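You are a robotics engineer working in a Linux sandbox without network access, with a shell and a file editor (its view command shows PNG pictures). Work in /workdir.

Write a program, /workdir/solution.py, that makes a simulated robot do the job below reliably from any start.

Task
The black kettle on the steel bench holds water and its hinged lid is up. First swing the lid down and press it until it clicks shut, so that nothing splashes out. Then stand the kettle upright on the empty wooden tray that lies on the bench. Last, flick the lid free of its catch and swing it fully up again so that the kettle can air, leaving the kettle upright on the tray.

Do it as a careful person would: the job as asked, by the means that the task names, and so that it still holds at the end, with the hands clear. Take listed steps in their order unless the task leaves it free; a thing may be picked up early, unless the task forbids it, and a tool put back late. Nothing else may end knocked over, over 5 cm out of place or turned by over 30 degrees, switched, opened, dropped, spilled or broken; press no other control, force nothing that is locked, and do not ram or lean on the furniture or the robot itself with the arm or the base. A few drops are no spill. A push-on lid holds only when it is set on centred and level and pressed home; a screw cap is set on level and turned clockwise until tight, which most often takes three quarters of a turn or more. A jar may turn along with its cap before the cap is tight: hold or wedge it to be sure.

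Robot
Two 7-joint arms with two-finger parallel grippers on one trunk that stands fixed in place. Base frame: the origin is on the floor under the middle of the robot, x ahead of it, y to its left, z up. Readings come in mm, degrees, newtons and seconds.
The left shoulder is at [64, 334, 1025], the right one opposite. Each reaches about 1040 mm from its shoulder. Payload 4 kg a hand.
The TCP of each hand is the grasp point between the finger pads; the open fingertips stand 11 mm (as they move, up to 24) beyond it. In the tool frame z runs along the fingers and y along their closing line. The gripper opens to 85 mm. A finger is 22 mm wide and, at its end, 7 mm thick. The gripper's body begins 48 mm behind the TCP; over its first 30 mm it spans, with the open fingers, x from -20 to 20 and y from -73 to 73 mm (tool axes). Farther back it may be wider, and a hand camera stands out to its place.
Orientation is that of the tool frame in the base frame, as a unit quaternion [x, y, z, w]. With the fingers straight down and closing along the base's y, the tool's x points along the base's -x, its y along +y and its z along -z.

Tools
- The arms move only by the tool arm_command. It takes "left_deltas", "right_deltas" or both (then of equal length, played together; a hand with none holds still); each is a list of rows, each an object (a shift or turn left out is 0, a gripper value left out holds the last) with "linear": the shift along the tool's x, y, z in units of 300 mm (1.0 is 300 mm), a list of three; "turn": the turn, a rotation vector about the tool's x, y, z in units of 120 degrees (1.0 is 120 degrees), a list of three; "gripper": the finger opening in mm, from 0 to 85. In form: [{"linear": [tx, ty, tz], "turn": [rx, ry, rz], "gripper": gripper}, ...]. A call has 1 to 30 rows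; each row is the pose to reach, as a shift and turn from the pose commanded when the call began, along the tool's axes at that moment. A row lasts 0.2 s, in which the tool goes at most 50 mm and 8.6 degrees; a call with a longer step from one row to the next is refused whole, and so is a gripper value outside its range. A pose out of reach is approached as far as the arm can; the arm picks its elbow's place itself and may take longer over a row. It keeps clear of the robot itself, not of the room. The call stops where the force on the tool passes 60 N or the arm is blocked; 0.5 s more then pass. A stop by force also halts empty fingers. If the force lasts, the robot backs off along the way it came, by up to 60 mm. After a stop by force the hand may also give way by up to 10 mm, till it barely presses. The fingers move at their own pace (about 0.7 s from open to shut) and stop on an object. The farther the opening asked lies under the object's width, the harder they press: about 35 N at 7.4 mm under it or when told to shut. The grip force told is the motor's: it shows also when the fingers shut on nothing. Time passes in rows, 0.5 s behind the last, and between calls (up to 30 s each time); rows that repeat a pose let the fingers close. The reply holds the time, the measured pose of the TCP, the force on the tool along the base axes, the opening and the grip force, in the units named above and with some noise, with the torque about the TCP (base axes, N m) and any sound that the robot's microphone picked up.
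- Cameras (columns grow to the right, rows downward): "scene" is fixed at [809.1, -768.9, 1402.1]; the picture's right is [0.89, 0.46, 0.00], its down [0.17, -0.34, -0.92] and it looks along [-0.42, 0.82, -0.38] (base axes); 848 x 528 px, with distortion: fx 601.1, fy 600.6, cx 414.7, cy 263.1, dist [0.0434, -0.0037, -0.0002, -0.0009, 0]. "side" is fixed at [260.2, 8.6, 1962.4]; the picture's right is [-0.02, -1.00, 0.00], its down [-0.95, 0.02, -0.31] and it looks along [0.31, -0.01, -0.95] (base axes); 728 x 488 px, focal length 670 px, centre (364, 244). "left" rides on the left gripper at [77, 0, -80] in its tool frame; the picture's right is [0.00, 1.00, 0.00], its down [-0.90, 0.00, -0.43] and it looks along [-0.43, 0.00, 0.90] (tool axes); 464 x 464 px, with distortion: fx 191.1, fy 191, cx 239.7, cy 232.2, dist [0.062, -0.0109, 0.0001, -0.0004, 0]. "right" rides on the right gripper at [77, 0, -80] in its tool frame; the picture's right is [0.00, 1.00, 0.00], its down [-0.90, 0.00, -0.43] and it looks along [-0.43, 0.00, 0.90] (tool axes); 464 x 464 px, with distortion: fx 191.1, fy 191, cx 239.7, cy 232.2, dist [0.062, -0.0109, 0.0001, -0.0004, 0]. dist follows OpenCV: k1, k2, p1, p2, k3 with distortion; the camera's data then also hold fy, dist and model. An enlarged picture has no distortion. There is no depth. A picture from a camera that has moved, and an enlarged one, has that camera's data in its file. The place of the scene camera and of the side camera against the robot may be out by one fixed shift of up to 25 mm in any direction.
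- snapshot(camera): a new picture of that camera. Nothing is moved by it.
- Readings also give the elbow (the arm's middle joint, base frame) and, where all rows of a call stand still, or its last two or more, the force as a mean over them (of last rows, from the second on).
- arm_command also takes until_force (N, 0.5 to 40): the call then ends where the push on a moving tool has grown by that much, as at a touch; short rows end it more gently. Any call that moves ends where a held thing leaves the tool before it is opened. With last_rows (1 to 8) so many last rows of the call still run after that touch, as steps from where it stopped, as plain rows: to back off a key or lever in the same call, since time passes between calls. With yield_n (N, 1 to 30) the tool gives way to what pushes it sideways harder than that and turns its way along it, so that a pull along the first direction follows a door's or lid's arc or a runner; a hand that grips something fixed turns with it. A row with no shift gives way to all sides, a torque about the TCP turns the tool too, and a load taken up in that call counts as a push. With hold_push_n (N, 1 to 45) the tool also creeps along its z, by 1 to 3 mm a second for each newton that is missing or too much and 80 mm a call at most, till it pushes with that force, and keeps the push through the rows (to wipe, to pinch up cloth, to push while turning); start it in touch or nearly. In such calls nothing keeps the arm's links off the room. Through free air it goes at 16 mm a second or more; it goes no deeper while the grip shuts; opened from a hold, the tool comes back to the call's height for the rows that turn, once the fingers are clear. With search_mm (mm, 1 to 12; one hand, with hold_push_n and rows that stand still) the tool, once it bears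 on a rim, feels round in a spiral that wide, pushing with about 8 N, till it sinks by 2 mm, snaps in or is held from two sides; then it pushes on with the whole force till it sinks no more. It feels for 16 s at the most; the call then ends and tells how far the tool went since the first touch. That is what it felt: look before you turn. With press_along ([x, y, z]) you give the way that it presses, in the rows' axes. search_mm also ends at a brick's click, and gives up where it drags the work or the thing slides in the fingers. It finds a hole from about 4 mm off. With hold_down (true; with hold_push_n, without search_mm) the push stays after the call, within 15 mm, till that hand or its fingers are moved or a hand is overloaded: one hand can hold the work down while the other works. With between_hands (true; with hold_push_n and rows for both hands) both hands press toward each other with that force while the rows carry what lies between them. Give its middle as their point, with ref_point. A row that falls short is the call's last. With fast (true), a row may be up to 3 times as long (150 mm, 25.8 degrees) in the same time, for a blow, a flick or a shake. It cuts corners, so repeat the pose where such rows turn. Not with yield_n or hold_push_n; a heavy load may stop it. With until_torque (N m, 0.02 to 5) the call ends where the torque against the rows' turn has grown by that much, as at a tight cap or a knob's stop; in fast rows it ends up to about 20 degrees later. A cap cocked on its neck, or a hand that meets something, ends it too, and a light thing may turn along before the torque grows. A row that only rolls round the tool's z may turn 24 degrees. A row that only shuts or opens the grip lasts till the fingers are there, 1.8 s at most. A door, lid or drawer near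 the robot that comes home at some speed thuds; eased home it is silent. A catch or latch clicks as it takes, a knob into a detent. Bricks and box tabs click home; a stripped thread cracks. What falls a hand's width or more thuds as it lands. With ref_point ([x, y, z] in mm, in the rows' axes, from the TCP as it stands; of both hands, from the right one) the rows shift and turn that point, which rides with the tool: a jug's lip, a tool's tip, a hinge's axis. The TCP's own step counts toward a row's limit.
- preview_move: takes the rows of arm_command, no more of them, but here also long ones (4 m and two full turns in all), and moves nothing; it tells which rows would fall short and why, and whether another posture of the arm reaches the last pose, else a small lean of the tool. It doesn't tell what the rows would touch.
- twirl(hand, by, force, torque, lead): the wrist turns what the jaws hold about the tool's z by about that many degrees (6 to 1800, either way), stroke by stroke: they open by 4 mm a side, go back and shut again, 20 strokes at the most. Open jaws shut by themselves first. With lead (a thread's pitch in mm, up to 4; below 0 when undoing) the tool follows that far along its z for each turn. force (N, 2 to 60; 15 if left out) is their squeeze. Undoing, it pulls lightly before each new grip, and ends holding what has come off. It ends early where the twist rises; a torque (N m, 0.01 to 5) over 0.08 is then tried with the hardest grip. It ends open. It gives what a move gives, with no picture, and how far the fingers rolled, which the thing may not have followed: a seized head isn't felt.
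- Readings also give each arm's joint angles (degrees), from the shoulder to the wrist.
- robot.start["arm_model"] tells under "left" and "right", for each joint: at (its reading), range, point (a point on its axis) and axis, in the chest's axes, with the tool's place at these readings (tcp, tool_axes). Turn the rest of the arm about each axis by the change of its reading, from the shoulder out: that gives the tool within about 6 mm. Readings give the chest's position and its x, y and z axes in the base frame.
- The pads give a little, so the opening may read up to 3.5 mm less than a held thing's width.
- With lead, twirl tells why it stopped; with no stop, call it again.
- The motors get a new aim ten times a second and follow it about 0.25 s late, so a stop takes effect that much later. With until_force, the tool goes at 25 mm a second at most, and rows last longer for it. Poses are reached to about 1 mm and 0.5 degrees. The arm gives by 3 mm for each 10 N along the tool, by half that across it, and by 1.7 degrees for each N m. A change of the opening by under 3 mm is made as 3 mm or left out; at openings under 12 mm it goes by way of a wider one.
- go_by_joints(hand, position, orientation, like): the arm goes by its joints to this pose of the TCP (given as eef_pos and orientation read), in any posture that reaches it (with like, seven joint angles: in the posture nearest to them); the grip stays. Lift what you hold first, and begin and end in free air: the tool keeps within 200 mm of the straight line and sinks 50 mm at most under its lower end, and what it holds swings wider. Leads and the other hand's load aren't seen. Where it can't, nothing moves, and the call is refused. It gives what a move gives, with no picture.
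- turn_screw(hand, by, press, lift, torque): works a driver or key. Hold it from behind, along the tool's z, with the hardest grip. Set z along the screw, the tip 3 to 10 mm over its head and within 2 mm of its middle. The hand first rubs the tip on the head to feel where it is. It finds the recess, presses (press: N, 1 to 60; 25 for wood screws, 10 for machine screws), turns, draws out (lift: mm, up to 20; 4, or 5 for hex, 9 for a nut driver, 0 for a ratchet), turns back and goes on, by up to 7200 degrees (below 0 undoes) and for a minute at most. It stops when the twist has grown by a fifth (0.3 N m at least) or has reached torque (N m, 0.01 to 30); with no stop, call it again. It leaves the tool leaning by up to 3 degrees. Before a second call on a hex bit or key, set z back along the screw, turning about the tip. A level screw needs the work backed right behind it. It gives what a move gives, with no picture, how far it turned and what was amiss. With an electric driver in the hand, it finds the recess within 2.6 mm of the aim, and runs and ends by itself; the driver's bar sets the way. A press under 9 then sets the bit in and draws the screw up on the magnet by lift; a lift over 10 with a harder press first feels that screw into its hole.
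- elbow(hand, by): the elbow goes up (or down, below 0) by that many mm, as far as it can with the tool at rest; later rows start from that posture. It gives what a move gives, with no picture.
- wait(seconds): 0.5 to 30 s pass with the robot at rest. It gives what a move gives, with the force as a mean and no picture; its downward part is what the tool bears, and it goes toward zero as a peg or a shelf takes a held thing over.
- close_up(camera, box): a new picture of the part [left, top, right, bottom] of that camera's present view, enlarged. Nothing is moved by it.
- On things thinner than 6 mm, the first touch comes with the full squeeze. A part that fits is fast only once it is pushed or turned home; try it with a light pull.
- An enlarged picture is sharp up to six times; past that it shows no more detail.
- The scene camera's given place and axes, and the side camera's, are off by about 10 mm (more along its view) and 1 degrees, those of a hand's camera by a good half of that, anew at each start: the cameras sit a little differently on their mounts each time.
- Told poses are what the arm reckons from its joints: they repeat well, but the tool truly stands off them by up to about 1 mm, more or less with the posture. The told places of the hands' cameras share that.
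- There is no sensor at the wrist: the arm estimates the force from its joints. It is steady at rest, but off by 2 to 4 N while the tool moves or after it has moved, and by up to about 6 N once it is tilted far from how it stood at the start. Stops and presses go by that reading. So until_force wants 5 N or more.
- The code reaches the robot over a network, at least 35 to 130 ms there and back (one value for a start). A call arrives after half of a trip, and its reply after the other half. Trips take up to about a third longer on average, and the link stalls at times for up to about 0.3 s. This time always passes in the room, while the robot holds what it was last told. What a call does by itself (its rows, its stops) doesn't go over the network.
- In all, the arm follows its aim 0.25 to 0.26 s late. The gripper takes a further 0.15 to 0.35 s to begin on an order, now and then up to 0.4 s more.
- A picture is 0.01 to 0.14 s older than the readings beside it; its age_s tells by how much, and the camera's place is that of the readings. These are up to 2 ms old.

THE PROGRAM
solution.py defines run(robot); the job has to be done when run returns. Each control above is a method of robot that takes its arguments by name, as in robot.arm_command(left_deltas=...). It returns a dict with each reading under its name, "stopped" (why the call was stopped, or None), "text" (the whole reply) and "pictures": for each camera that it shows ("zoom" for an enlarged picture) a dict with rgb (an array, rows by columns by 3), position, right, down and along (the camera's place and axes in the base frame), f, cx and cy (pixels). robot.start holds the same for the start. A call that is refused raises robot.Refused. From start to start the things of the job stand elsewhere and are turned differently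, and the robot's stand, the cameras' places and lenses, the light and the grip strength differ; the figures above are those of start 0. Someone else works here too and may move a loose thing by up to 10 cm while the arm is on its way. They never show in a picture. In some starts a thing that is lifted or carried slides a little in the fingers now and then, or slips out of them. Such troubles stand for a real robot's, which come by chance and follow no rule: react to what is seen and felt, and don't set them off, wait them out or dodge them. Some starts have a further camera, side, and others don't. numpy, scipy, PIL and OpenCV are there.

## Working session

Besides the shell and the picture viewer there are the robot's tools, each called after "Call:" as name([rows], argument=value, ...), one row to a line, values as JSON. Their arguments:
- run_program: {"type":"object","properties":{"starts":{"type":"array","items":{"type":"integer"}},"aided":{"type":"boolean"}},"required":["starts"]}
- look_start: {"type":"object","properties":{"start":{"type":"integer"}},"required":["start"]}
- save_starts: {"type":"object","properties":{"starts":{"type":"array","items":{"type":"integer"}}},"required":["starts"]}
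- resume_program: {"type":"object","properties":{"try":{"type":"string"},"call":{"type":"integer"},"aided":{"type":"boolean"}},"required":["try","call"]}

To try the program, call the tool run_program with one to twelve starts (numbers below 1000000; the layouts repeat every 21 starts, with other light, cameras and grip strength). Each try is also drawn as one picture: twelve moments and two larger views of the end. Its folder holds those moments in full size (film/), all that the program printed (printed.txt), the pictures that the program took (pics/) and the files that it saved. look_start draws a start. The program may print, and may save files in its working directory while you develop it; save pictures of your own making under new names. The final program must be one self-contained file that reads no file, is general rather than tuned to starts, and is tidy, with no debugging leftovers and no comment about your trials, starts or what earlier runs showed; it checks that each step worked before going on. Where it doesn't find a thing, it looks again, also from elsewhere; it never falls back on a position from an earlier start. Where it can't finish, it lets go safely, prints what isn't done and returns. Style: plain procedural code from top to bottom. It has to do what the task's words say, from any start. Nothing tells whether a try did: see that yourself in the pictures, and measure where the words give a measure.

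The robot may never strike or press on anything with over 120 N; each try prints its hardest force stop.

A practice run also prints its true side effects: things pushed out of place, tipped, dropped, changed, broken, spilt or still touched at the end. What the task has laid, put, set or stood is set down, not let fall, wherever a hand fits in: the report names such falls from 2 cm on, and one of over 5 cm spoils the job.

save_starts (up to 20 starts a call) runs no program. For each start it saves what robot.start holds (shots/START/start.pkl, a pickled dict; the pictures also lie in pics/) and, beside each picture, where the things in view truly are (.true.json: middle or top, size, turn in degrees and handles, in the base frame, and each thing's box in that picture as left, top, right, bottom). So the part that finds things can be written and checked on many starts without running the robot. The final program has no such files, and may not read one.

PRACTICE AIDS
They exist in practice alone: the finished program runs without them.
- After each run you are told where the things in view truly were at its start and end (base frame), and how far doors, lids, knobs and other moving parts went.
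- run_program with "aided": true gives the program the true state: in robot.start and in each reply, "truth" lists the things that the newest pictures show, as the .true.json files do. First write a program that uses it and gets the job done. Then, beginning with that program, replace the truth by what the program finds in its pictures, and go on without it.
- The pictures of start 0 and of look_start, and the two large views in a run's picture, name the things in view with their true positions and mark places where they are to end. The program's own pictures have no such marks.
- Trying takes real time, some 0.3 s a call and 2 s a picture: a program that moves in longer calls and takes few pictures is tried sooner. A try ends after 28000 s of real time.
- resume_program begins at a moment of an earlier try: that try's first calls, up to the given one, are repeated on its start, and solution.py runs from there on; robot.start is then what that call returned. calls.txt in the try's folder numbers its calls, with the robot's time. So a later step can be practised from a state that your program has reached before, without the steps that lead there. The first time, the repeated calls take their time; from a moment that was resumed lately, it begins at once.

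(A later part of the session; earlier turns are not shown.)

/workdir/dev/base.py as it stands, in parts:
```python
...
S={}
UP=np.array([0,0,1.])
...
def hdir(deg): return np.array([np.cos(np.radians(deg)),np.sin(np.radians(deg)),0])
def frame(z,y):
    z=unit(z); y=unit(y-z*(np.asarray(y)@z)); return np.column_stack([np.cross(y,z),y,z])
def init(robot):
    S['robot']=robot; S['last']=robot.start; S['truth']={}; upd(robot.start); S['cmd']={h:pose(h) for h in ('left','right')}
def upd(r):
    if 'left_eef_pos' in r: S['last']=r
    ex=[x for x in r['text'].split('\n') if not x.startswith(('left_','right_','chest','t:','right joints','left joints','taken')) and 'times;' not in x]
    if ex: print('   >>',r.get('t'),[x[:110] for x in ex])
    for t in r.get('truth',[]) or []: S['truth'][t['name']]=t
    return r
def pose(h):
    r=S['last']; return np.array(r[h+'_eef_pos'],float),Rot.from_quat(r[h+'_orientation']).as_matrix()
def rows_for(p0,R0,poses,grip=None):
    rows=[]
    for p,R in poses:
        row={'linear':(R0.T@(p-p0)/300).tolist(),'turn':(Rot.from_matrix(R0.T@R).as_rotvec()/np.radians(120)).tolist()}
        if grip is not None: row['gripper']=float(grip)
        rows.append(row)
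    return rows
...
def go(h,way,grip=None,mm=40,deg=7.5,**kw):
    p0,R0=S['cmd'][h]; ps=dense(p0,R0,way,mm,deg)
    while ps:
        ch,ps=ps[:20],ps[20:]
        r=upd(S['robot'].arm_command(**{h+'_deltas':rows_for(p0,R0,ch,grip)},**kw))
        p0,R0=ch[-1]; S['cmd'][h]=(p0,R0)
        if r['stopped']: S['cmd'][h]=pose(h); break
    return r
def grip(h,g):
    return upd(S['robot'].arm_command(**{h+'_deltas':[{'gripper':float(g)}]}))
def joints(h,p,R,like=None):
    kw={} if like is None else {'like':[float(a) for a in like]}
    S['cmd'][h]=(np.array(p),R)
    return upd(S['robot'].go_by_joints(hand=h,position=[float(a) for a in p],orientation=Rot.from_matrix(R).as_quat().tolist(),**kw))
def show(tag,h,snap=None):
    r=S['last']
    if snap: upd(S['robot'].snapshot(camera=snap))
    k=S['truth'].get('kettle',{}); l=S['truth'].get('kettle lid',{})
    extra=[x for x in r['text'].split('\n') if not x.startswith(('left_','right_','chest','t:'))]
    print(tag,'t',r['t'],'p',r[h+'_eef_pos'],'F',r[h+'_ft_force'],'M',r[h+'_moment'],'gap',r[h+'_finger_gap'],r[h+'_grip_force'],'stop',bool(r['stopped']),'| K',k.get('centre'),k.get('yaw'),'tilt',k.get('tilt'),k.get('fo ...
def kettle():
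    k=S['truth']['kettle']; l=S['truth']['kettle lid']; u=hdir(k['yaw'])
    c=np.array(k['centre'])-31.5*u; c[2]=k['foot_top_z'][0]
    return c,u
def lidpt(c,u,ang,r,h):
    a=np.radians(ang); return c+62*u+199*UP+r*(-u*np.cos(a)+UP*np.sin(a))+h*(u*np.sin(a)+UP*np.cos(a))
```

Call:
run_program(starts=[17], aided=true)

```text
start 17: the program crashed; ended at 91 s after 68 calls; force stops 0; side effects: none; picture: runs/006_start17/film.png
truly, at the start (base frame, mm): kettle lid middle [703.0, -309.0, 1105.0], turned to 74.9 degrees (shut 0.0, open 82.0); kettle middle [718.0, -310.0, 948.0], turned 175.0 degrees; wood tray top [688.0, 119.0, 856.0], turned 76.0 degrees
truly, at the end (base frame, mm): kettle lid middle [722.0, -314.0, 1049.0], turned to -0.0 degrees (shut 0.0, open 82.0); kettle middle [694.0, -311.0, 948.0], turned 175.0 degrees; wood tray top [688.0, 119.0, 856.0], turned 76.0 degrees; kettle switch middle [678.0, -213.0, 872.0], turned to 0.0 degrees (shut 0.0, open 14.0); middle bench drawer middle [561.0, -85.0, 724.0], slid to 0.0 (shut 0.0, open 340.0)
truly, parts that move: kettle lid turns from 0 (shut) to 82 (open) degrees: 74.9 at the start, -0 to 74.9 on the way, -0 at the end; kettle switch turns from 0 (shut) to 14 (open) degrees: 0 at the start, 0 to 0 on the way, 0 at the end; middle bench drawer slides from 0 (shut) to 340 (open) mm: 0 at the start, 0 to 0 on the way, 0 at the end; right box clip turns from 0 (shut) to 198 (open) degrees: 197 at the start, 197 to 197 on the way, 197 at the end
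 -0.0
gripped t 53.3 p [628.7, -303.9, 1009.8] F [0.8, 0.2, 0.5] M [0.07, 0.27, 0.12] gap 23.1 36.3 stop False | K [715.0, -312.0, 948.0] 175.0 tilt 0 [850.0, 1046.0] lid -0.0
lifted t 56.3 p [629.4, -304.9, 1051.6] F [1.2, -2.1, -11.5] M [0.09, 0.23, -0.13] gap 24.0 36.1 stop False | K [692.0, -312.0, 950.0] 175.0 tilt 1 [850.0, 1051.0] lid -0.0
tool tilt [-0.2  0.2 -0.1]
waited t 63.0 p [629.4, -304.9, 1051.7] F [1.1, -2.0, -11.3] M [0.08, 0.2, -0.14] gap 24.0 35.8 stop False | K [692.0, -312.0, 950.0] 175.0 tilt 1 [850.0, 1051.0] lid -0.0
down t 67.2 p [632.5, -302.3, 1031.7] F [1.0, -0.8, 1.3] M [0.15, 0.31, 0.11] gap 60.5 0.1 stop False | K [695.0, -310.0, 948.0] 175.0 tilt 0 [850.0, 1046.0] lid -0.0
--at 60 122 140 t 72.9 p [604.7, -302.1, 989.6] F [-0.8, -2.7, -0.2] M [-0.03, -0.05, 0.42] gap 60.5 0.0 stop False | K [695.0, -310.0, 948.0] 175.0 tilt 0 [850.0, 1046.0] lid -0.0
gripped t 75.6 p [604.4, -301.2, 989.8] F [-0.6, -0.7, 1.6] M [0.19, -0.13, 0.38] gap 22.9 36.2 stop False | K [695.0, -310.0, 948.0] 175.0 tilt 0 [850.0, 1046.0] lid -0.0
lifted t 78.5 p [605.2, -302.1, 1034.8] F [0.8, -3.0, -9.7] M [0.02, 0.23, 0.28] gap 22.4 35.7 stop False | K [684.0, -310.0, 971.0] 175.0 tilt 14 [849.0, 1093.0] lid -0.0
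tool tilt [-0.1 -0.1 -0.2]
waited t 85.2 p [605.2, -302.1, 1034.8] F [0.9, -2.9, -9.6] M [0.03, 0.21, 0.3] gap 22.4 36.6 stop False | K [684.0, -310.0, 971.0] 175.0 tilt 14 [849.0, 1093.0] lid -0.0
down t 89.6 p [603.5, -301.7, 991.9] F [-0.3, -3.2, 0.7] M [0.17, 0.12, 0.39] gap 60.1 0.1 stop False | K [694.0, -311.0, 948.0] 175.0 tilt 0 [850.0, 1046.0] lid -0.0
Traceback (most recent call last):
  File "solution.py", line 75, in run
    joints(h,g-60*z+40*UP,R)
    ~~~~~~^^^^^^^^^^^^^^^^^^
  File "solution.py", line 49, in joints
    return upd(S['robot'].go_by_joints(hand=h,position=[float(a) for a in p],orientation=Rot.from_matrix(R).as_quat().tolist(),**kw))
               ~~~~~~~~~~~~~~~~~~~~~~~^^^^^^^^^^^^^^^^^^^^^^^^^^^^^^^^^^^^^^^^^^^^^^^^^^^^^^^^^^^^^^^^^^^^^^^^^^^^^^^^^^^^^^^^^^^^^^
Refused: it found no way there; nothing moved
```

```bash
cd /workdir; cat runs/006_start17/printed.txt | cut -c1-200 | head -24
```

```text
   >> 4.0 ['heard: click']
shut t 4.0 p [669.8, -305.5, 1144.5] F [0.8, -1.9, -0.7] M [0.0, 0.06, 0.15] gap 0.0 29.3 stop False | K [718.0, -310.0, 948.0] 175.0 tilt 0 [850.0, 1046.0] lid -0.0
--at 0 100 170 t 8.1 p [649.9, -304.4, 1020.1] F [1.0, 1.3, 1.2] M [-0.02, 0.15, 0.13] gap 60.1 0.1 stop False | K [718.0, -310.0, 948.0] 175.0 tilt 0 [850.0, 1046.0] lid -0.0
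gripped t 11.0 p [649.7, -304.0, 1020.3] F [0.9, 1.2, 1.5] M [0.26, 0.31, 0.08] gap 23.1 35.5 stop False | K [717.0, -311.0, 948.0] 175.0 tilt 0 [850.0, 1046.0] lid -0.0
lifted t 14.1 p [649.8, -304.1, 1064.2] F [2.7, 1.2, -10.2] M [0.09, 0.53, -0.08] gap 23.1 35.9 stop False | K [692.0, -309.0, 974.0] 175.0 tilt 17 [849.0, 1099.0] lid -0.0
tool tilt [ 0.1  0.3 -0. ]
waited t 20.7 p [649.9, -304.1, 1064.2] F [2.8, 1.2, -10.2] M [0.07, 0.53, -0.08] gap 23.1 35.7 stop False | K [692.0, -309.0, 974.0] 175.0 tilt 17 [849.0, 1100.0] lid -0.0
down t 24.9 p [650.2, -304.4, 1022.7] F [1.9, 0.4, 0.9] M [0.08, 0.25, -0.04] gap 60.1 0.0 stop False | K [717.0, -311.0, 948.0] 175.0 tilt 0 [850.0, 1046.0] lid -0.0
--at 0 122 155 t 29.3 p [627.1, -303.2, 1005.2] F [1.5, -0.9, 1.9] M [0.11, 0.12, 0.21] gap 60.1 0.0 stop False | K [717.0, -311.0, 948.0] 175.0 tilt 0 [850.0, 1046.0] lid -0.0
gripped t 31.8 p [627.0, -303.2, 1005.2] F [1.2, -0.1, 3.3] M [0.07, 0.43, 0.28] gap 23.1 35.8 stop False | K [717.0, -312.0, 948.0] 175.0 tilt 0 [850.0, 1046.0] lid -0.0
lifted t 34.8 p [626.3, -303.6, 1050.0] F [1.4, 2.1, -9.3] M [-0.24, 0.59, -0.15] gap 23.1 35.8 stop False | K [697.0, -311.0, 972.0] 175.0 tilt 15 [849.0, 1094.0] lid -0.0
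tool tilt [ 0.   0.9 -0. ]
waited t 41.5 p [626.4, -303.7, 1050.0] F [1.6, 2.1, -9.2] M [-0.23, 0.57, -0.16] gap 23.1 35.5 stop False | K [697.0, -311.0, 972.0] 175.0 tilt 15 [849.0, 1095.0] lid -0.0
down t 45.8 p [627.0, -303.6, 1007.9] F [0.4, 1.2, 2.1] M [-0.11, 0.12, -0.01] gap 60.1 0.0 stop False | K [715.0, -312.0, 948.0] 175.0 tilt 0 [850.0, 1046.0] lid -0.0
--at 30 118 160 t 50.8 p [628.8, -304.1, 1009.7] F [0.8, -0.1, -0.2] M [-0.03, 0.04, 0.06] gap 60.1 0.1 stop False | K [715.0, -312.0, 948.0] 175.0 tilt 0 [850.0, 1046.0] lid -0.0
gripped t 53.3 p [628.7, -303.9, 1009.8] F [0.8, 0.2, 0.5] M [0.07, 0.27, 0.12] gap 23.1 36.3 stop False | K [715.0, -312.0, 948.0] 175.0 tilt 0 [850.0, 1046.0] lid -0.0
lifted t 56.3 p [629.4, -304.9, 1051.6] F [1.2, -2.1, -11.5] M [0.09, 0.23, -0.13] gap 24.0 36.1 stop False | K [692.0, -312.0, 950.0] 175.0 tilt 1 [850.0, 1051.0] lid -0.0
tool tilt [-0.2  0.2 -0.1]
waited t 63.0 p [629.4, -304.9, 1051.7] F [1.1, -2.0, -11.3] M [0.08, 0.2, -0.14] gap 24.0 35.8 stop False | K [692.0, -312.0, 950.0] 175.0 tilt 1 [850.0, 1051.0] lid -0.0
down t 67.2 p [632.5, -302.3, 1031.7] F [1.0, -0.8, 1.3] M [0.15, 0.31, 0.11] gap 60.5 0.1 stop False | K [695.0, -310.0, 948.0] 175.0 tilt 0 [850.0, 1046.0] lid -0.0
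--at 60 122 140 t 72.9 p [604.7, -302.1, 989.6] F [-0.8, -2.7, -0.2] M [-0.03, -0.05, 0.42] gap 60.5 0.0 stop False | K [695.0, -310.0, 948.0] 175.0 tilt 0 [850.0, 1046.0] lid -0.0
gripped t 75.6 p [604.4, -301.2, 989.8] F [-0.6, -0.7, 1.6] M [0.19, -0.13, 0.38] gap 22.9 36.2 stop False | K [695.0, -310.0, 948.0] 175.0 tilt 0 [850.0, 1046.0] lid -0.0
lifted t 78.5 p [605.2, -302.1, 1034.8] F [0.8, -3.0, -9.7] M [0.02, 0.23, 0.28] gap 22.4 35.7 stop False | K [684.0, -310.0, 971.0] 175.0 tilt 14 [849.0, 1093.0] lid -0.0
tool tilt [-0.1 -0.1 -0.2]
```

```bash
cd /workdir; python3 - <<'E'
from PIL import Image
import glob
fs=sorted(glob.glob(f'/workdir/runs/006_start17/pics/*scene.png'))
print(fs)
M=Image.new('RGB',(400*4,400*2))
for i,k in enumerate([2,6,10,14,3,7,11,15]):
    im=Image.open(fs[k]).crop((220,128,620,528)).point(lambda v:int(255*(v/255)**0.6)); M.paste(im,(400*(i%4),400*(i//4)))
M.save('/workdir/pics/z.png')
E
```

```text
['/workdir/runs/006_start17/pics/000_scene.png', '/workdir/runs/006_start17/pics/003_scene.png', '/workdir/runs/006_start17/pics/010_scene.png', '/workdir/runs/006_start17/pics/013_scene.png', '/workdir/runs/006_start17/pics/016_scene.png', '/workdir/runs/006_start17/pics/020_scene.png', '/workdir/runs/006_start17/pics/028_scene.png', '/workdir/runs/006_start17/pics/031_scene.png', '/workdir/runs/006_start17/pics/034_scene.png', '/workdir/runs/006_start17/pics/038_scene.png', '/workdir/runs/006_start17/pics/046_scene.png', '/workdir/runs/006_start17/pics/049_scene.png', '/workdir/runs/006_start17/pics/052_scene.png', '/workdir/runs/006_start17/pics/056_scene.png', '/workdir/runs/006_start17/pics/064_scene.png', '/workdir/runs/006_start17/pics/067_scene.png', '/workdir/runs/006_start17/pics/070_scene.png', '/workdir/runs/006_start17/pics/074_scene.png']
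```

View /workdir/pics/z.png

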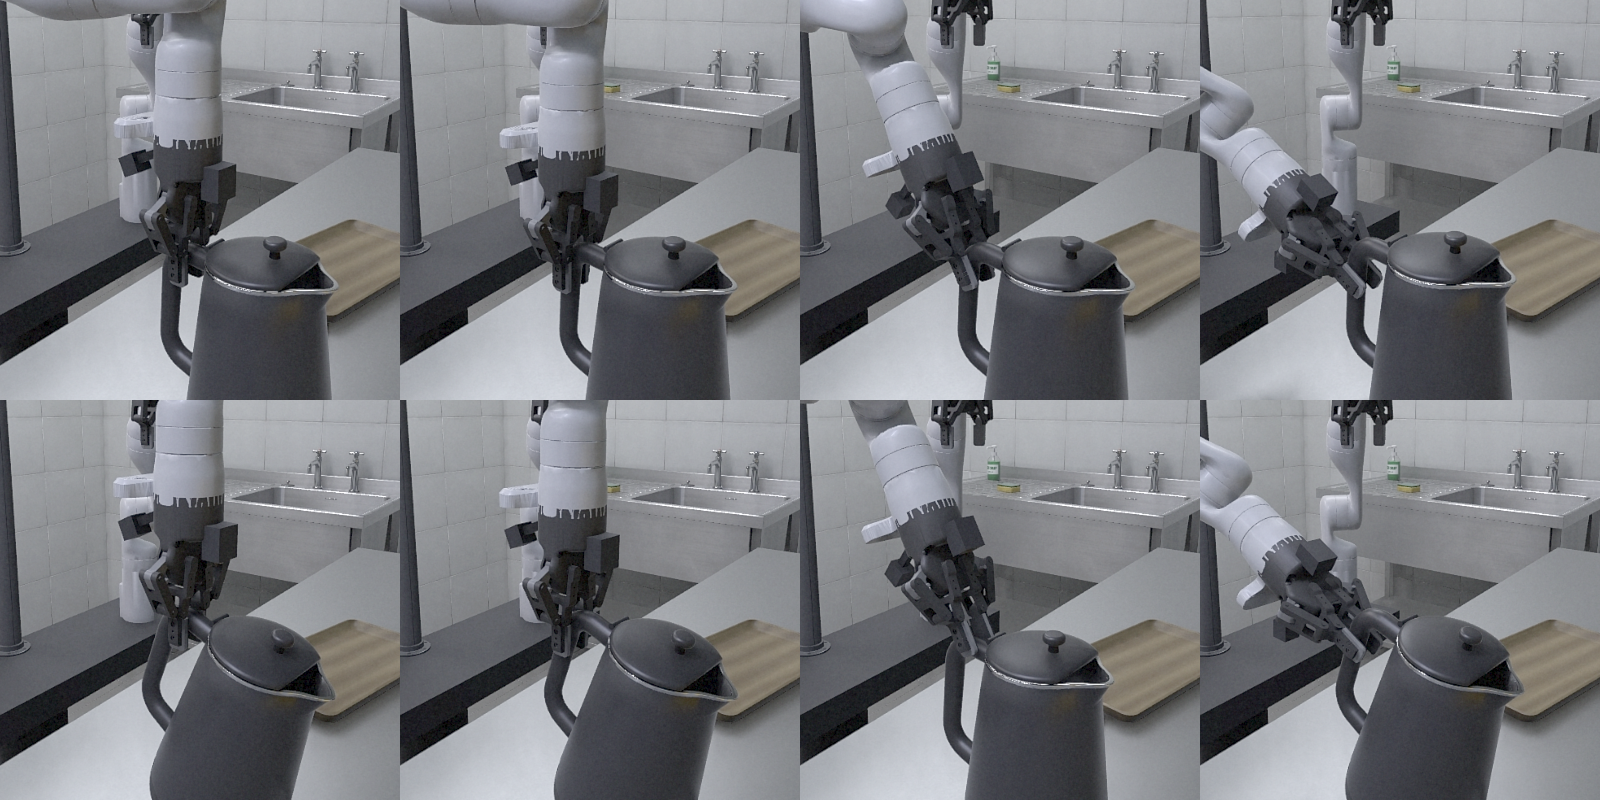

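```bash
cd /workdir; cat > dev/e3.py <<'E'
def run(robot):
    init(robot); h='right'
    c,u=kettle(); v=np.cross(UP,u)   # v points away from the robot here
    # knob from the side
    def knobpose(a,el=30,back=14):
        n=lidpt(c,u,a,0,1)-lidpt(c,u,a,0,0); f=lidpt(c,u,a,1,0)-lidpt(c,u,a,0,0)
        z=v*np.cos(np.radians(el))-n*np.sin(np.radians(el)); y=f
        R=frame(z,y)
        if R[:,0]@n<0: R=frame(z,-y)
        return lidpt(c,u,a,74.4,24)-back*z+3*n,R
    p,R=knobpose(74.9)
    pr=robot.preview_move(right_deltas=rows_for(*pose(h),[(p-70*R[:,2],R)])); print(pr)
    joints(h,p-90*R[:,2],R); print(S['last']['right_joint angles'])
    go(h,[(p,R)],grip=50,mm=15); show('at',h,'scene')
    grip(h,21); show('grip',h,'scene'); upd(robot.close_up(camera='scene',box=[150,150,450,400]))
    go(h,[knobpose(a) for a in range(70,-1,-5)]); show('down',h,'scene');upd(robot.close_up(camera='scene',box=[150,150,450,400]))
    for top in [82,78,74,70]:
        go(h,[knobpose(a) for a in list(range(5,top,5))+[top]]); show(f'up {top}',h,'scene')
        grip(h,50); upd(robot.wait(seconds=2)); show('let go',h,'scene')
        now=S['truth']['kettle lid']['now']
        go(h,[knobpose(now)]); grip(h,21)
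        if now>5: go(h,[knobpose(a) for a in range(70,-1,-5)])
    grip(h,50)
    p,R=knobpose(0); go(h,[(p-150*R[:,2],R)])
    for beta in [40,50,30]:
        c,u=kettle(); v=np.cross(UP,u)
        b=np.radians(beta); x=u*np.sin(b)+UP*np.cos(b); z=v
        R=np.column_stack([x,np.cross(z,x),z]); gap=(24+22*np.sin(b))/np.cos(b)
        g=c+125.5*u+(147-(gap*np.sin(b)+22*np.cos(b))/2)*UP-3*z
        go(h,[(g-100*z,R)],grip=min(85,gap+18)); go(h,[(g,R)],mm=15);upd(robot.wait(seconds=0.5)); show(f'--at {beta} {gap}',h,'scene')
        grip(h,0); upd(robot.wait(seconds=0.5)); show('gripped',h,'scene')
        go(h,[(g+60*UP,R)],mm=8); upd(robot.wait(seconds=0.5));show('lifted',h,'scene')
        print('tool tilt',np.degrees(Rot.from_matrix(pose(h)[1]@R.T).as_rotvec()))
        upd(robot.close_up(camera='scene',box=[150,200,500,528])); upd(robot.snapshot(camera='right'))
        go(h,[(g+60*UP+np.array([0,80,0]),R),(g+60*UP,R)],mm=20); upd(robot.wait(seconds=5)); show('waited',h,'scene')
        go(h,[(g,R)],mm=8); grip(h,min(85,gap+18)); show('down',h,'scene')
        go(h,[(g-100*z,R)])
E
cat dev/base.py dev/e3.py > solution.py
```

```text
(no output)
```

Call:
run_program(starts=[5], aided=true)

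```text
start 5: the program ran to its end; ended at 148 s after 99 calls; force stops 2, the hardest at 68 N; side effects: none; picture: runs/007_start5/film.png
truly, at the start (base frame, mm): kettle lid middle [631.0, -290.0, 1105.0], turned to 74.9 degrees (shut 0.0, open 82.0); kettle middle [633.0, -275.0, 948.0], turned -101.0 degrees; wood tray top [632.0, 157.0, 856.0], turned 67.0 degrees; kettle switch middle [534.0, -281.0, 872.0], turned to 0.0 degrees (shut 0.0, open 14.0)
truly, at the end (base frame, mm): kettle lid middle [702.0, -243.0, 1049.0], turned to -0.0 degrees (shut 0.0, open 82.0); kettle middle [713.0, -269.0, 948.0], turned -67.0 degrees; wood tray top [632.0, 157.0, 856.0], turned 67.0 degrees; kettle switch middle [634.0, -329.0, 872.0], turned to 0.0 degrees (shut 0.0, open 14.0); middle bench drawer middle [611.0, -85.0, 724.0], slid to 0.0 (shut 0.0, open 340.0); clip box lid middle [750.0, -700.0, 856.0], turned 0.0 degrees
truly, parts that move: kettle lid turns from 0 (shut) to 82 (open) degrees: 74.9 at the start, 0 to 82 on the way, -0 at the end; kettle switch turns from 0 (shut) to 14 (open) degrees: 0 at the start, 0 to 0 on the way, 0 at the end; middle bench drawer slides from 0 (shut) to 340 (open) mm: 0 at the start, 0 to 0 on the way, 0 at the end; right box clip turns from 0 (shut) to 198 (open) degrees: 197 at the start, 197 to 197 on the way, 197 at the end
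7  18.6   4.3]
   >> 111.1 ['stops so far: 1, the hardest at 60 N', 'stopped in row 6 (right hand): the force on the tool passed its limit at 60 N (the readings are from after the']
   >> 116.7 ['stops so far: 1, the hardest at 60 N']
waited t 116.7 p [626.8, -276.2, 1062.8] F [1.4, -3.7, 4.2] M [-0.05, 0.14, 0.17] gap 0.0 34.4 stop False | K [669.0, -262.0, 948.0] -97.0 tilt 0 [850.0, 1046.0] lid -0.0
   >> 119.0 ['stops so far: 2, the hardest at 68 N', 'stopped in row 8 (right hand): the force on the tool passed its limit at 68 N (the readings are from after the']
   >> 120.7 ['stops so far: 2, the hardest at 68 N']
down t 120.7 p [625.2, -295.5, 1060.6] F [0.9, -3.0, 2.1] M [-0.04, 0.48, 0.41] gap 81.9 0.1 stop False | K [669.0, -263.0, 948.0] -95.0 tilt 0 [850.0, 1046.0] lid -0.0
   >> 123.1 ['right hand out of reach, approached as far as the arm can: row 2 (row 2: joint 2, 4 at its end (1 is at the sh', 'stops so far: 2, the hardest at 68 N']
   >> 124.2 ['stops so far: 2, the hardest at 68 N']
   >> 126.2 ['stops so far: 2, the hardest at 68 N']
   >> 127.3 ['stops so far: 2, the hardest at 68 N']
--at 30 40.414518843273804 t 127.3 p [724.7, -323.7, 1059.5] F [-0.6, -3.3, 2.6] M [0.03, 0.47, 0.13] gap 58.9 0.1 stop False | K [713.0, -269.0, 948.0] -66.0 tilt 0 [850.0, 1046.0] lid -0.0
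   >> 129.3 ['stops so far: 2, the hardest at 68 N']
   >> 130.4 ['stops so far: 2, the hardest at 68 N']
gripped t 130.4 p [725.0, -322.8, 1059.1] F [0.1, -0.3, -0.4] M [0.22, 0.09, 0.03] gap 0.0 34.2 stop False | K [713.0, -269.0, 948.0] -66.0 tilt 0 [850.0, 1046.0] lid -0.0
   >> 132.6 ['stops so far: 2, the hardest at 68 N']
   >> 133.7 ['stops so far: 2, the hardest at 68 N']
lifted t 133.7 p [719.0, -323.5, 1118.4] F [-0.1, -2.6, 1.0] M [-0.03, 0.22, 0.13] gap 0.0 35.1 stop False | K [713.0, -269.0, 948.0] -66.0 tilt 0 [850.0, 1046.0] lid -0.0
tool tilt [ 0.9 -6.   1. ]
   >> 136.1 ['stops so far: 2, the hardest at 68 N']
   >> 141.7 ['stops so far: 2, the hardest at 68 N']
waited t 141.7 p [719.1, -323.5, 1118.5] F [-0.5, -2.2, 1.0] M [-0.04, 0.52, 0.22] gap 0.0 34.8 stop False | K [713.0, -269.0, 948.0] -66.0 tilt 0 [850.0, 1046.0] lid -0.0
   >> 143.9 ['stops so far: 2, the hardest at 68 N']
   >> 145.5 ['stops so far: 2, the hardest at 68 N']
down t 145.5 p [725.1, -323.6, 1059.7] F [0.7, -3.0, 3.4] M [0.19, 0.54, 0.17] gap 58.9 0.1 stop False | K [713.0, -269.0, 948.0] -66.0 tilt 0 [850.0, 1046.0] lid -0.0
   >> 147.5 ['stops so far: 2, the hardest at 68 N']
```

```bash
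cd /workdir; cat runs/007_start5/printed.txt | cut -c1-400 | head -30
```

```text
{'stopped': None, 'text': 'every row is in reach', 'every row is in reach': '', 'truth': [{'name': 'kettle lid', 'centre': [631.0, -290.0, 1105.0], 'handles': [[627.0, -308.0, 1127.0]], 'moves': 'turns', 'axis': [0.98, -0.19, 0.0], 'pivot': [627.0, -305.0, 1049.0], 'now': 74.9, 'shut_open': [0.0, 82.0]}, {'name': 'kettle', 'centre': [633.0, -275.0, 948.0], 'size': [219.0, 156.0, 196.0], 'yaw': -10
[-22.2, 4.3, 10.4, 142.2, -120.8, 63.3, 74.2]
at t 9.4 p [613.2, -315.2, 1128.8] F [-0.8, -1.5, 0.9] M [0.02, 0.31, 0.06] gap 50.3 0.0 stop False | K [633.0, -275.0, 948.0] -101.0 tilt 0 [850.0, 1046.0] lid 74.9
grip t 11.3 p [612.8, -315.3, 1129.2] F [-0.8, -2.4, 1.0] M [0.05, 0.29, 0.25] gap 24.2 11.4 stop False | K [633.0, -275.0, 948.0] -101.0 tilt 0 [850.0, 1046.0] lid 74.6
   >> 15.6 ['heard: click']
down t 15.6 p [629.2, -229.4, 1083.5] F [-0.1, 1.2, 3.8] M [0.23, 0.47, -0.2] gap 24.2 12.2 stop False | K [633.0, -275.0, 948.0] -101.0 tilt 0 [850.0, 1046.0] lid 0.0
up 82 t 19.8 p [610.7, -325.3, 1127.1] F [-0.2, 1.0, 1.5] M [-0.04, 0.64, -0.15] gap 24.2 12.2 stop False | K [633.0, -276.0, 948.0] -101.0 tilt 0 [850.0, 1046.0] lid 80.7
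let go t 23.8 p [610.8, -325.3, 1127.7] F [-0.2, 0.1, 2.0] M [-0.12, 0.73, -0.18] gap 49.9 0.1 stop False | K [633.0, -276.0, 948.0] -101.0 tilt 0 [850.0, 1046.0] lid 82.0
up 78 t 34.8 p [611.2, -319.1, 1129.2] F [-0.3, -0.2, -4.9] M [-0.03, 0.55, 0.32] gap 24.2 11.7 stop False | K [633.0, -275.0, 948.0] -101.0 tilt 0 [850.0, 1046.0] lid 76.5
let go t 39.6 p [611.9, -319.3, 1129.0] F [0.6, -1.0, 2.0] M [0.05, 0.35, 0.04] gap 49.9 0.0 stop False | K [633.0, -276.0, 948.0] -100.0 tilt 0 [850.0, 1046.0] lid 81.9
   >> 46.0 ['heard: click']
up 74 t 49.5 p [613.2, -313.6, 1129.5] F [1.9, -0.8, -0.1] M [-0.05, 0.39, 0.05] gap 23.8 12.4 stop False | K [633.0, -276.0, 948.0] -101.0 tilt 0 [850.0, 1046.0] lid 72.4
   >> 51.0 ['heard: click']
let go t 53.5 p [612.9, -314.5, 1129.6] F [1.3, -2.1, 1.2] M [0.04, 0.49, 0.15] gap 49.9 0.1 stop False | K [633.0, -276.0, 948.0] -101.0 tilt 0 [850.0, 1046.0] lid -0.0
up 70 t 62.0 p [614.2, -307.9, 1130.3] F [-0.3, -0.4, -2.5] M [0.13, 0.27, 0.2] gap 23.8 12.4 stop False | K [633.0, -276.0, 948.0] -101.0 tilt 0 [850.0, 1046.0] lid 68.3
   >> 63.2 ['heard: click']
let go t 65.8 p [613.9, -309.0, 1130.2] F [0.9, -3.0, 1.0] M [-0.1, 0.37, 0.22] gap 49.9 0.0 stop False | K [633.0, -276.0, 948.0] -101.0 tilt 0 [850.0, 1046.0] lid -0.0
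   >> 75.2 ['right hand out of reach, approached as far as the arm can: row 3 (row 3: joint 4 at its end (1 is at the shoul']
--at 40 49.78996682987485 t 78.2 p [600.0, -271.8, 1059.9] F [-6.3, -0.5, 11.2] M [0.35, 0.19, 0.43] gap 68.6 3.7 stop False | K [635.0, -275.0, 948.0] -102.0 tilt 0 [850.0, 1046.0] lid -0.0
   >> 80.8 ['stopped in row 1 (right hand): the held thing left the tool; the commanded pose is now the measured one']
gripped t 81.8 p [602.7, -278.5, 1067.6] F [0.2, -0.2, 5.4] M [0.07, 0.33, -0.06] gap 0.0 33.2 stop False | K [653.0, -264.0, 948.0] -100.0 tilt 0 [850.0, 1046.0] lid -0.0
lifted t 85.1 p [621.7, -257.9, 1119.4] F [0.0, -1.2, 0.4] M [0.18, 0.15, 0.14] gap 0.0 34.2 stop False | K [653.0, -264.0, 948.0] -100.0 tilt 0 [850.0, 1046.0] lid -0.0
tool tilt [-19.8  20.7   5.6]
waited t 93.1 p [621.7, -257.0, 1119.1] F [0.4, -0.5, 1.6] M [0.22, 0.33, 0.22] gap 0.0 34.1 stop False | K [653.0, -264.0, 948.0] -100.0 tilt 0 [850.0, 1046.0] lid -0.0
down t 97.1 p [601.6, -278.5, 1067.2] F [0.0, -0.4, 1.0] M [0.0, 0.3, -0.07] gap 68.2 0.2 stop False | K [653.0, -263.0, 948.0] -100.0 tilt 0 [850.0, 1046.0] lid -0.0
--at 50 63.55595088172252 t 103.3 p [617.2, -268.2, 1049.4] F [-1.3, -0.4, 3.3] M [0.13, 0.11, -0.1] gap 81.5 0.9 stop False | K [653.0, -263.0, 948.0] -100.0 tilt 0 [850.0, 1046.0] lid -0.0
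   >> 105.5 ['stopped in row 1 (right hand): the held thing left the tool; the commanded pose is now the measured one']
gripped t 106.6 p [615.3, -276.3, 1066.2] F [-3.0, -3.5, 6.0] M [0.05, 0.11, 0.09] gap 0.0 32.8 stop False | K [665.0, -259.0, 948.0] -99.0 tilt 0 [850.0, 1046.0] lid -0.0
   >> 107.7 ['stopped in row 3 (right hand): the held thing left the tool; the commanded pose is now the measured one']
lifted t 108.8 p [621.8, -267.8, 1079.1] F [0.7, -1.9, 1.3] M [0.19, 0.25, 0.08] gap 0.0 34.8 stop False | K [665.0, -258.0, 948.0] -99.0 tilt 0 [850.0, 1046.0] lid -0.0
```

```bash
cd /workdir; cat > dev/kin.py <<'E'
def load_arm(start,h):
    m=start['arm_model'][h]; C=np.array(start['chest axes'],float).T; o=np.array(start['chest position'],float)
    ax=np.array(m['axis'],float)@C.T; ax/=np.linalg.norm(ax,axis=1)[:,None]
    return dict(at=np.radians(m['at']),lim=np.radians(m['range']),axis=ax,point=np.array(m['point'])@C.T+o,tcp=C@np.array(m['tcp'])+o,R=C@np.array(m['tool_axes']).T)
def fk(arm,q):
    n=len(q); R=np.tile(np.eye(3),(n,1,1)); p=np.zeros((n,3)); A=np.empty((n,7,3)); P=np.empty((n,7,3))
    for i in range(7):
        a,pt=arm['axis'][i],arm['point'][i]
        A[:,i]=R@a; P[:,i]=R@pt+p
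        K=np.cross(np.eye(3),a); d=(q[:,i]-arm['at'][i])[:,None,None]
        R=R@(np.eye(3)+np.sin(d)*K+(1-np.cos(d))*(K@K)); p=P[:,i]-R@pt
    return R@arm['tcp']+p,R@arm['R'],A,P
def ik(arm,q,pt,Rt,it,pull=0.15):
    mid=arm['lim'].mean(1); half=(arm['lim'][:,1]-arm['lim'][:,0])/2
    for k in range(it):
        p,R,A,P=fk(arm,q)
        e=np.concatenate([(pt-p)/300,Rot.from_matrix(Rt@R.transpose(0,2,1)).as_rotvec()],1)
        J=np.concatenate([np.cross(A,p[:,None]-P)/300,A],2).transpose(0,2,1)
        g=-pull*((q-mid)/half)**5*(k<it-2)
        dq=g+(J.transpose(0,2,1)@np.linalg.solve(J@J.transpose(0,2,1)+0.002*np.eye(6),(e-(J@g[...,None])[...,0])[...,None]))[...,0]
        dq/=np.maximum(1,np.abs(dq).max(1,keepdims=True)/0.4)
        q=np.clip(q+dq,arm['lim'][:,0],arm['lim'][:,1])
    p,R,A,P=fk(arm,q)
    err=np.linalg.norm(pt-p,axis=1)+300*Rot.from_matrix(Rt@R.transpose(0,2,1)).magnitude()
    return q,err,P
def best_q(h,p,R,n=60):
    arm=S['arm'][h]; rng=np.random.default_rng(0); q0=np.radians(S['last'][h+'_joint angles'])
    q=rng.uniform(arm['lim'][:,0],arm['lim'][:,1],(n,7))*0.6; q[:,3]=1.3; q[0]=q0
    q,err,P=ik(arm,q,np.tile(p,(n,1)),np.tile(R,(n,1,1)),40)
    mar=np.degrees(np.minimum(q-arm['lim'][:,0],arm['lim'][:,1]-q).min(1))
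    sc=np.minimum(mar,20)-1000*(err>2)+np.minimum(P[:,3,2]-1250,0)*0.2-np.abs(q-q0).max(1)*2
    i=sc.argmax(); return np.degrees(q[i]),sc[i]
E
cat > dev/e4.py <<'E'
def look(h,cen,half,tag):
    p,R=pose(h); cam=p+R@np.array([77,0,-80.]); d=R.T@(cen-cam)
    w=d@[-0.43,0,0.903]; u=239.7+191*d[1]/w; v=232.2+191*(d@[-0.903,0,-0.43])/w; r=half*191/w
    out=upd(S['robot'].close_up(camera=h,box=[max(0,int(u-r)),max(0,int(v-r)),min(464,int(u+r)),min(464,int(v+r))]))
    pic=dict(out['pictures']['zoom']); pic.update(hand=h,pose=(p,R),truth=dict(S['truth']),tag=tag)
    S['pics'].append(pic); print(pic['rgb'].shape,pic['f'],pic['cx'],pic['cy'])
def view(h,cen,az,el,D,flip):
    z=-(hdir(az)*np.cos(np.radians(el))+UP*np.sin(np.radians(el)))
    R=frame(z,np.cross(UP,hdir(az))*(1 if flip else -1)); p=cen-z*D-R@np.array([77,0,-80.])
    q,sc=best_q(h,p,R)
    if sc<-20: print('skip',az,el,sc); return False
    try: joints(h,p,R,q)
    except S['robot'].Refused as e: print('refused',az,el,e); return False
    upd(S['robot'].wait(seconds=0.5))
    print(az,el,'plan',q,'got',S['last'][h+'_joint angles']); return True
def run(robot):
    init(robot); h='right'; S['arm']={k:load_arm(robot.start,k) for k in ('left','right')}; S['pics']=[]
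    c,u=kettle(); v=np.cross(UP,u)
    p,R=pose('left'); go('left',[(np.array([250,520,1300.]),R)])
    views=[(180,45,0),(130,45,1),(-130,40,1),(-90,40,1),(-100,65,0),(180,80,1),(110,60,0),(-120,25,1),(-70,25,1)]
    for az,el,flip in views:
        if view(h,c+150*UP,az,el,400,flip): look(h,c+150*UP,210,'open')
    view(h,c+150*UP,180,60,400,0)
    R=frame([0.3,0,-1],[0,1,0]); z=R[:,2]
    p=lidpt(c,u,75,74,70)-20*z; go(h,[(p+100*UP,R),(p,R)],grip=0)
    go(h,[(lidpt(c,u,75,74,20)-22*z,R)],mm=10); show('shut',h,'scene'); go(h,[(p+130*UP,R)],grip=85)
    for az,el,flip in views:
        if view(h,c+120*UP,az,el,380,flip): look(h,c+120*UP,170,'shut')
    pickle.dump(S['pics'],open('pics.pkl','wb'))
E
cat dev/base.py dev/kin.py dev/e4.py > solution.py
```

```text
(no output)
```

Call:
run_program(starts=[4], aided=true)

```text
start 4: the program ran to its end; ended at 100 s after 37 calls; force stops 0; side effects: none; picture: runs/008_start4/film.png
truly, at the start (base frame, mm): kettle lid middle [616.0, -191.0, 1105.0], turned to 74.9 degrees (shut 0.0, open 82.0); kettle middle [619.0, -177.0, 948.0], turned -104.0 degrees; wood tray top [590.0, 172.0, 856.0], turned -21.0 degrees; kettle switch middle [519.0, -178.0, 872.0], turned to 0.0 degrees (shut 0.0, open 14.0)
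truly, at the end (base frame, mm): kettle lid middle [626.0, -150.0, 1049.0], turned to -0.0 degrees (shut 0.0, open 82.0); kettle middle [619.0, -177.0, 948.0], turned -104.0 degrees; wood tray top [590.0, 172.0, 856.0], turned -21.0 degrees; kettle switch middle [519.0, -178.0, 872.0], turned to 0.0 degrees (shut 0.0, open 14.0); clip box lid middle [650.0, -650.0, 856.0], turned 0.0 degrees; right bench drawer middle [511.0, -700.0, 724.0], slid to 0.0 (shut 0.0, open 340.0)
truly, parts that move: kettle lid turns from 0 (shut) to 82 (open) degrees: 74.9 at the start, -0 to 74.9 on the way, -0 at the end; kettle switch turns from 0 (shut) to 14 (open) degrees: 0 at the start, 0 to 0 on the way, 0 at the end; right bench drawer slides from 0 (shut) to 340 (open) mm: 0 at the start, 0 to 0 on the way, 0 at the end; middle bench drawer slides from 0 (shut) to 340 (open) mm: 0 at the start, 0 to 0 on the way, 0 at the end
   >> 2.8 ['left hand out of reach, approached as far as the arm can: row 8 (row 8: joint 6, 7 at its end (1 is at the sho']
180 45 plan [ 47.8  -7.5   1.6  86.9  33.2  69.5 130.7] got [43.0, -7.3, -2.4, 86.6, 32.2, 69.4, 131.7]
(464, 464, 3) 407.3 231.2 414.9
130 45 plan [-108.6  -49.9 -145.7   24.9 -158.8 -114.9   91.9] got [-107.9, -50.1, -142.8, 25.1, -160.8, -114.5, 92.5]
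(464, 464, 3) 409.1 232.1 415.7
-130 40 plan [-104.4   43.9 -108.   104.3    3.7   56.4   52.8] got [-104.4, 44.1, -108.0, 104.3, 3.5, 56.5, 53.0]
(464, 464, 3) 409.1 232.1 415.7
skip -90 40 -1007.9587013890941
skip -100 65 -1004.2586033748662
skip 180 80 -1002.8948000704027
skip 110 60 -1005.1830442474014
-120 25 plan [-91.   44.  -64.4 102.  -29.4  63.4 108.2] got [-91.1, 44.1, -64.8, 101.9, -28.9, 63.4, 107.6]
(464, 464, 3) 407.3 231.2 417.8
skip -70 25 -988.5076651070663
180 60 plan [ 14.7  13.9 -24.1  48.8  23.1  93.  149.6] got [13.6, 14.0, -26.1, 48.8, 24.1, 93.2, 149.0]
   >> 48.6 ['heard: click']
shut t 48.6 p [605.1, -206.9, 1147.4] F [0.8, -1.2, -1.8] M [0.04, 0.09, -0.06] gap 0.0 32.8 stop False | K [619.0, -177.0, 948.0] -104.0 tilt 0 [850.0, 1046.0] lid -0.0
180 45 plan [-11.3  -8.8 -44.4  93.3  21.4  56.4 139.1] got [-11.0, -8.7, -44.3, 93.2, 21.5, 56.6, 139.1]
(464, 464, 3) 475.9 232.3 448.0
130 45 plan [-105.5  -47.5 -143.9   39.9 -160.5 -104.1   87.1] got [-105.2, -47.8, -142.6, 39.8, -161.4, -104.0, 87.3]
(464, 464, 3) 475.9 232.3 450.3
-130 40 plan [-100.6   46.4 -104.7  110.3    7.7   48.6   51.4] got [-100.8, 46.3, -104.6, 110.5, 7.5, 48.4, 51.6]
(464, 464, 3) 475.9 234.6 450.3
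-90 40 plan [-37.   57.6 -31.9  27.1 -23.2 113.   98.3] got [-37.6, 57.7, -34.4, 27.8, -21.2, 112.3, 97.9]
(464, 464, 3) 473.5 233.4 449.2
skip -100 65 -1002.6912977065753
180 80 plan [ 33.3  19.9  15.5  44.7  -2.  106.6 -19.8] got [31.8, 19.9, 12.4, 44.5, -0.6, 106.8, -20.6]
(464, 464, 3) 475.9 234.6 451.4
skip 110 60 -1003.8317264796798
-120 25 plan [-88.3  47.9 -63.6 105.9 -28.3  56.2 110.7] got [-87.6, 47.2, -62.3, 105.6, -29.1, 57.0, 111.5]
(464, 464, 3) 473.3 231.0 450.2
skip -70 25 -1004.1037931516188
```

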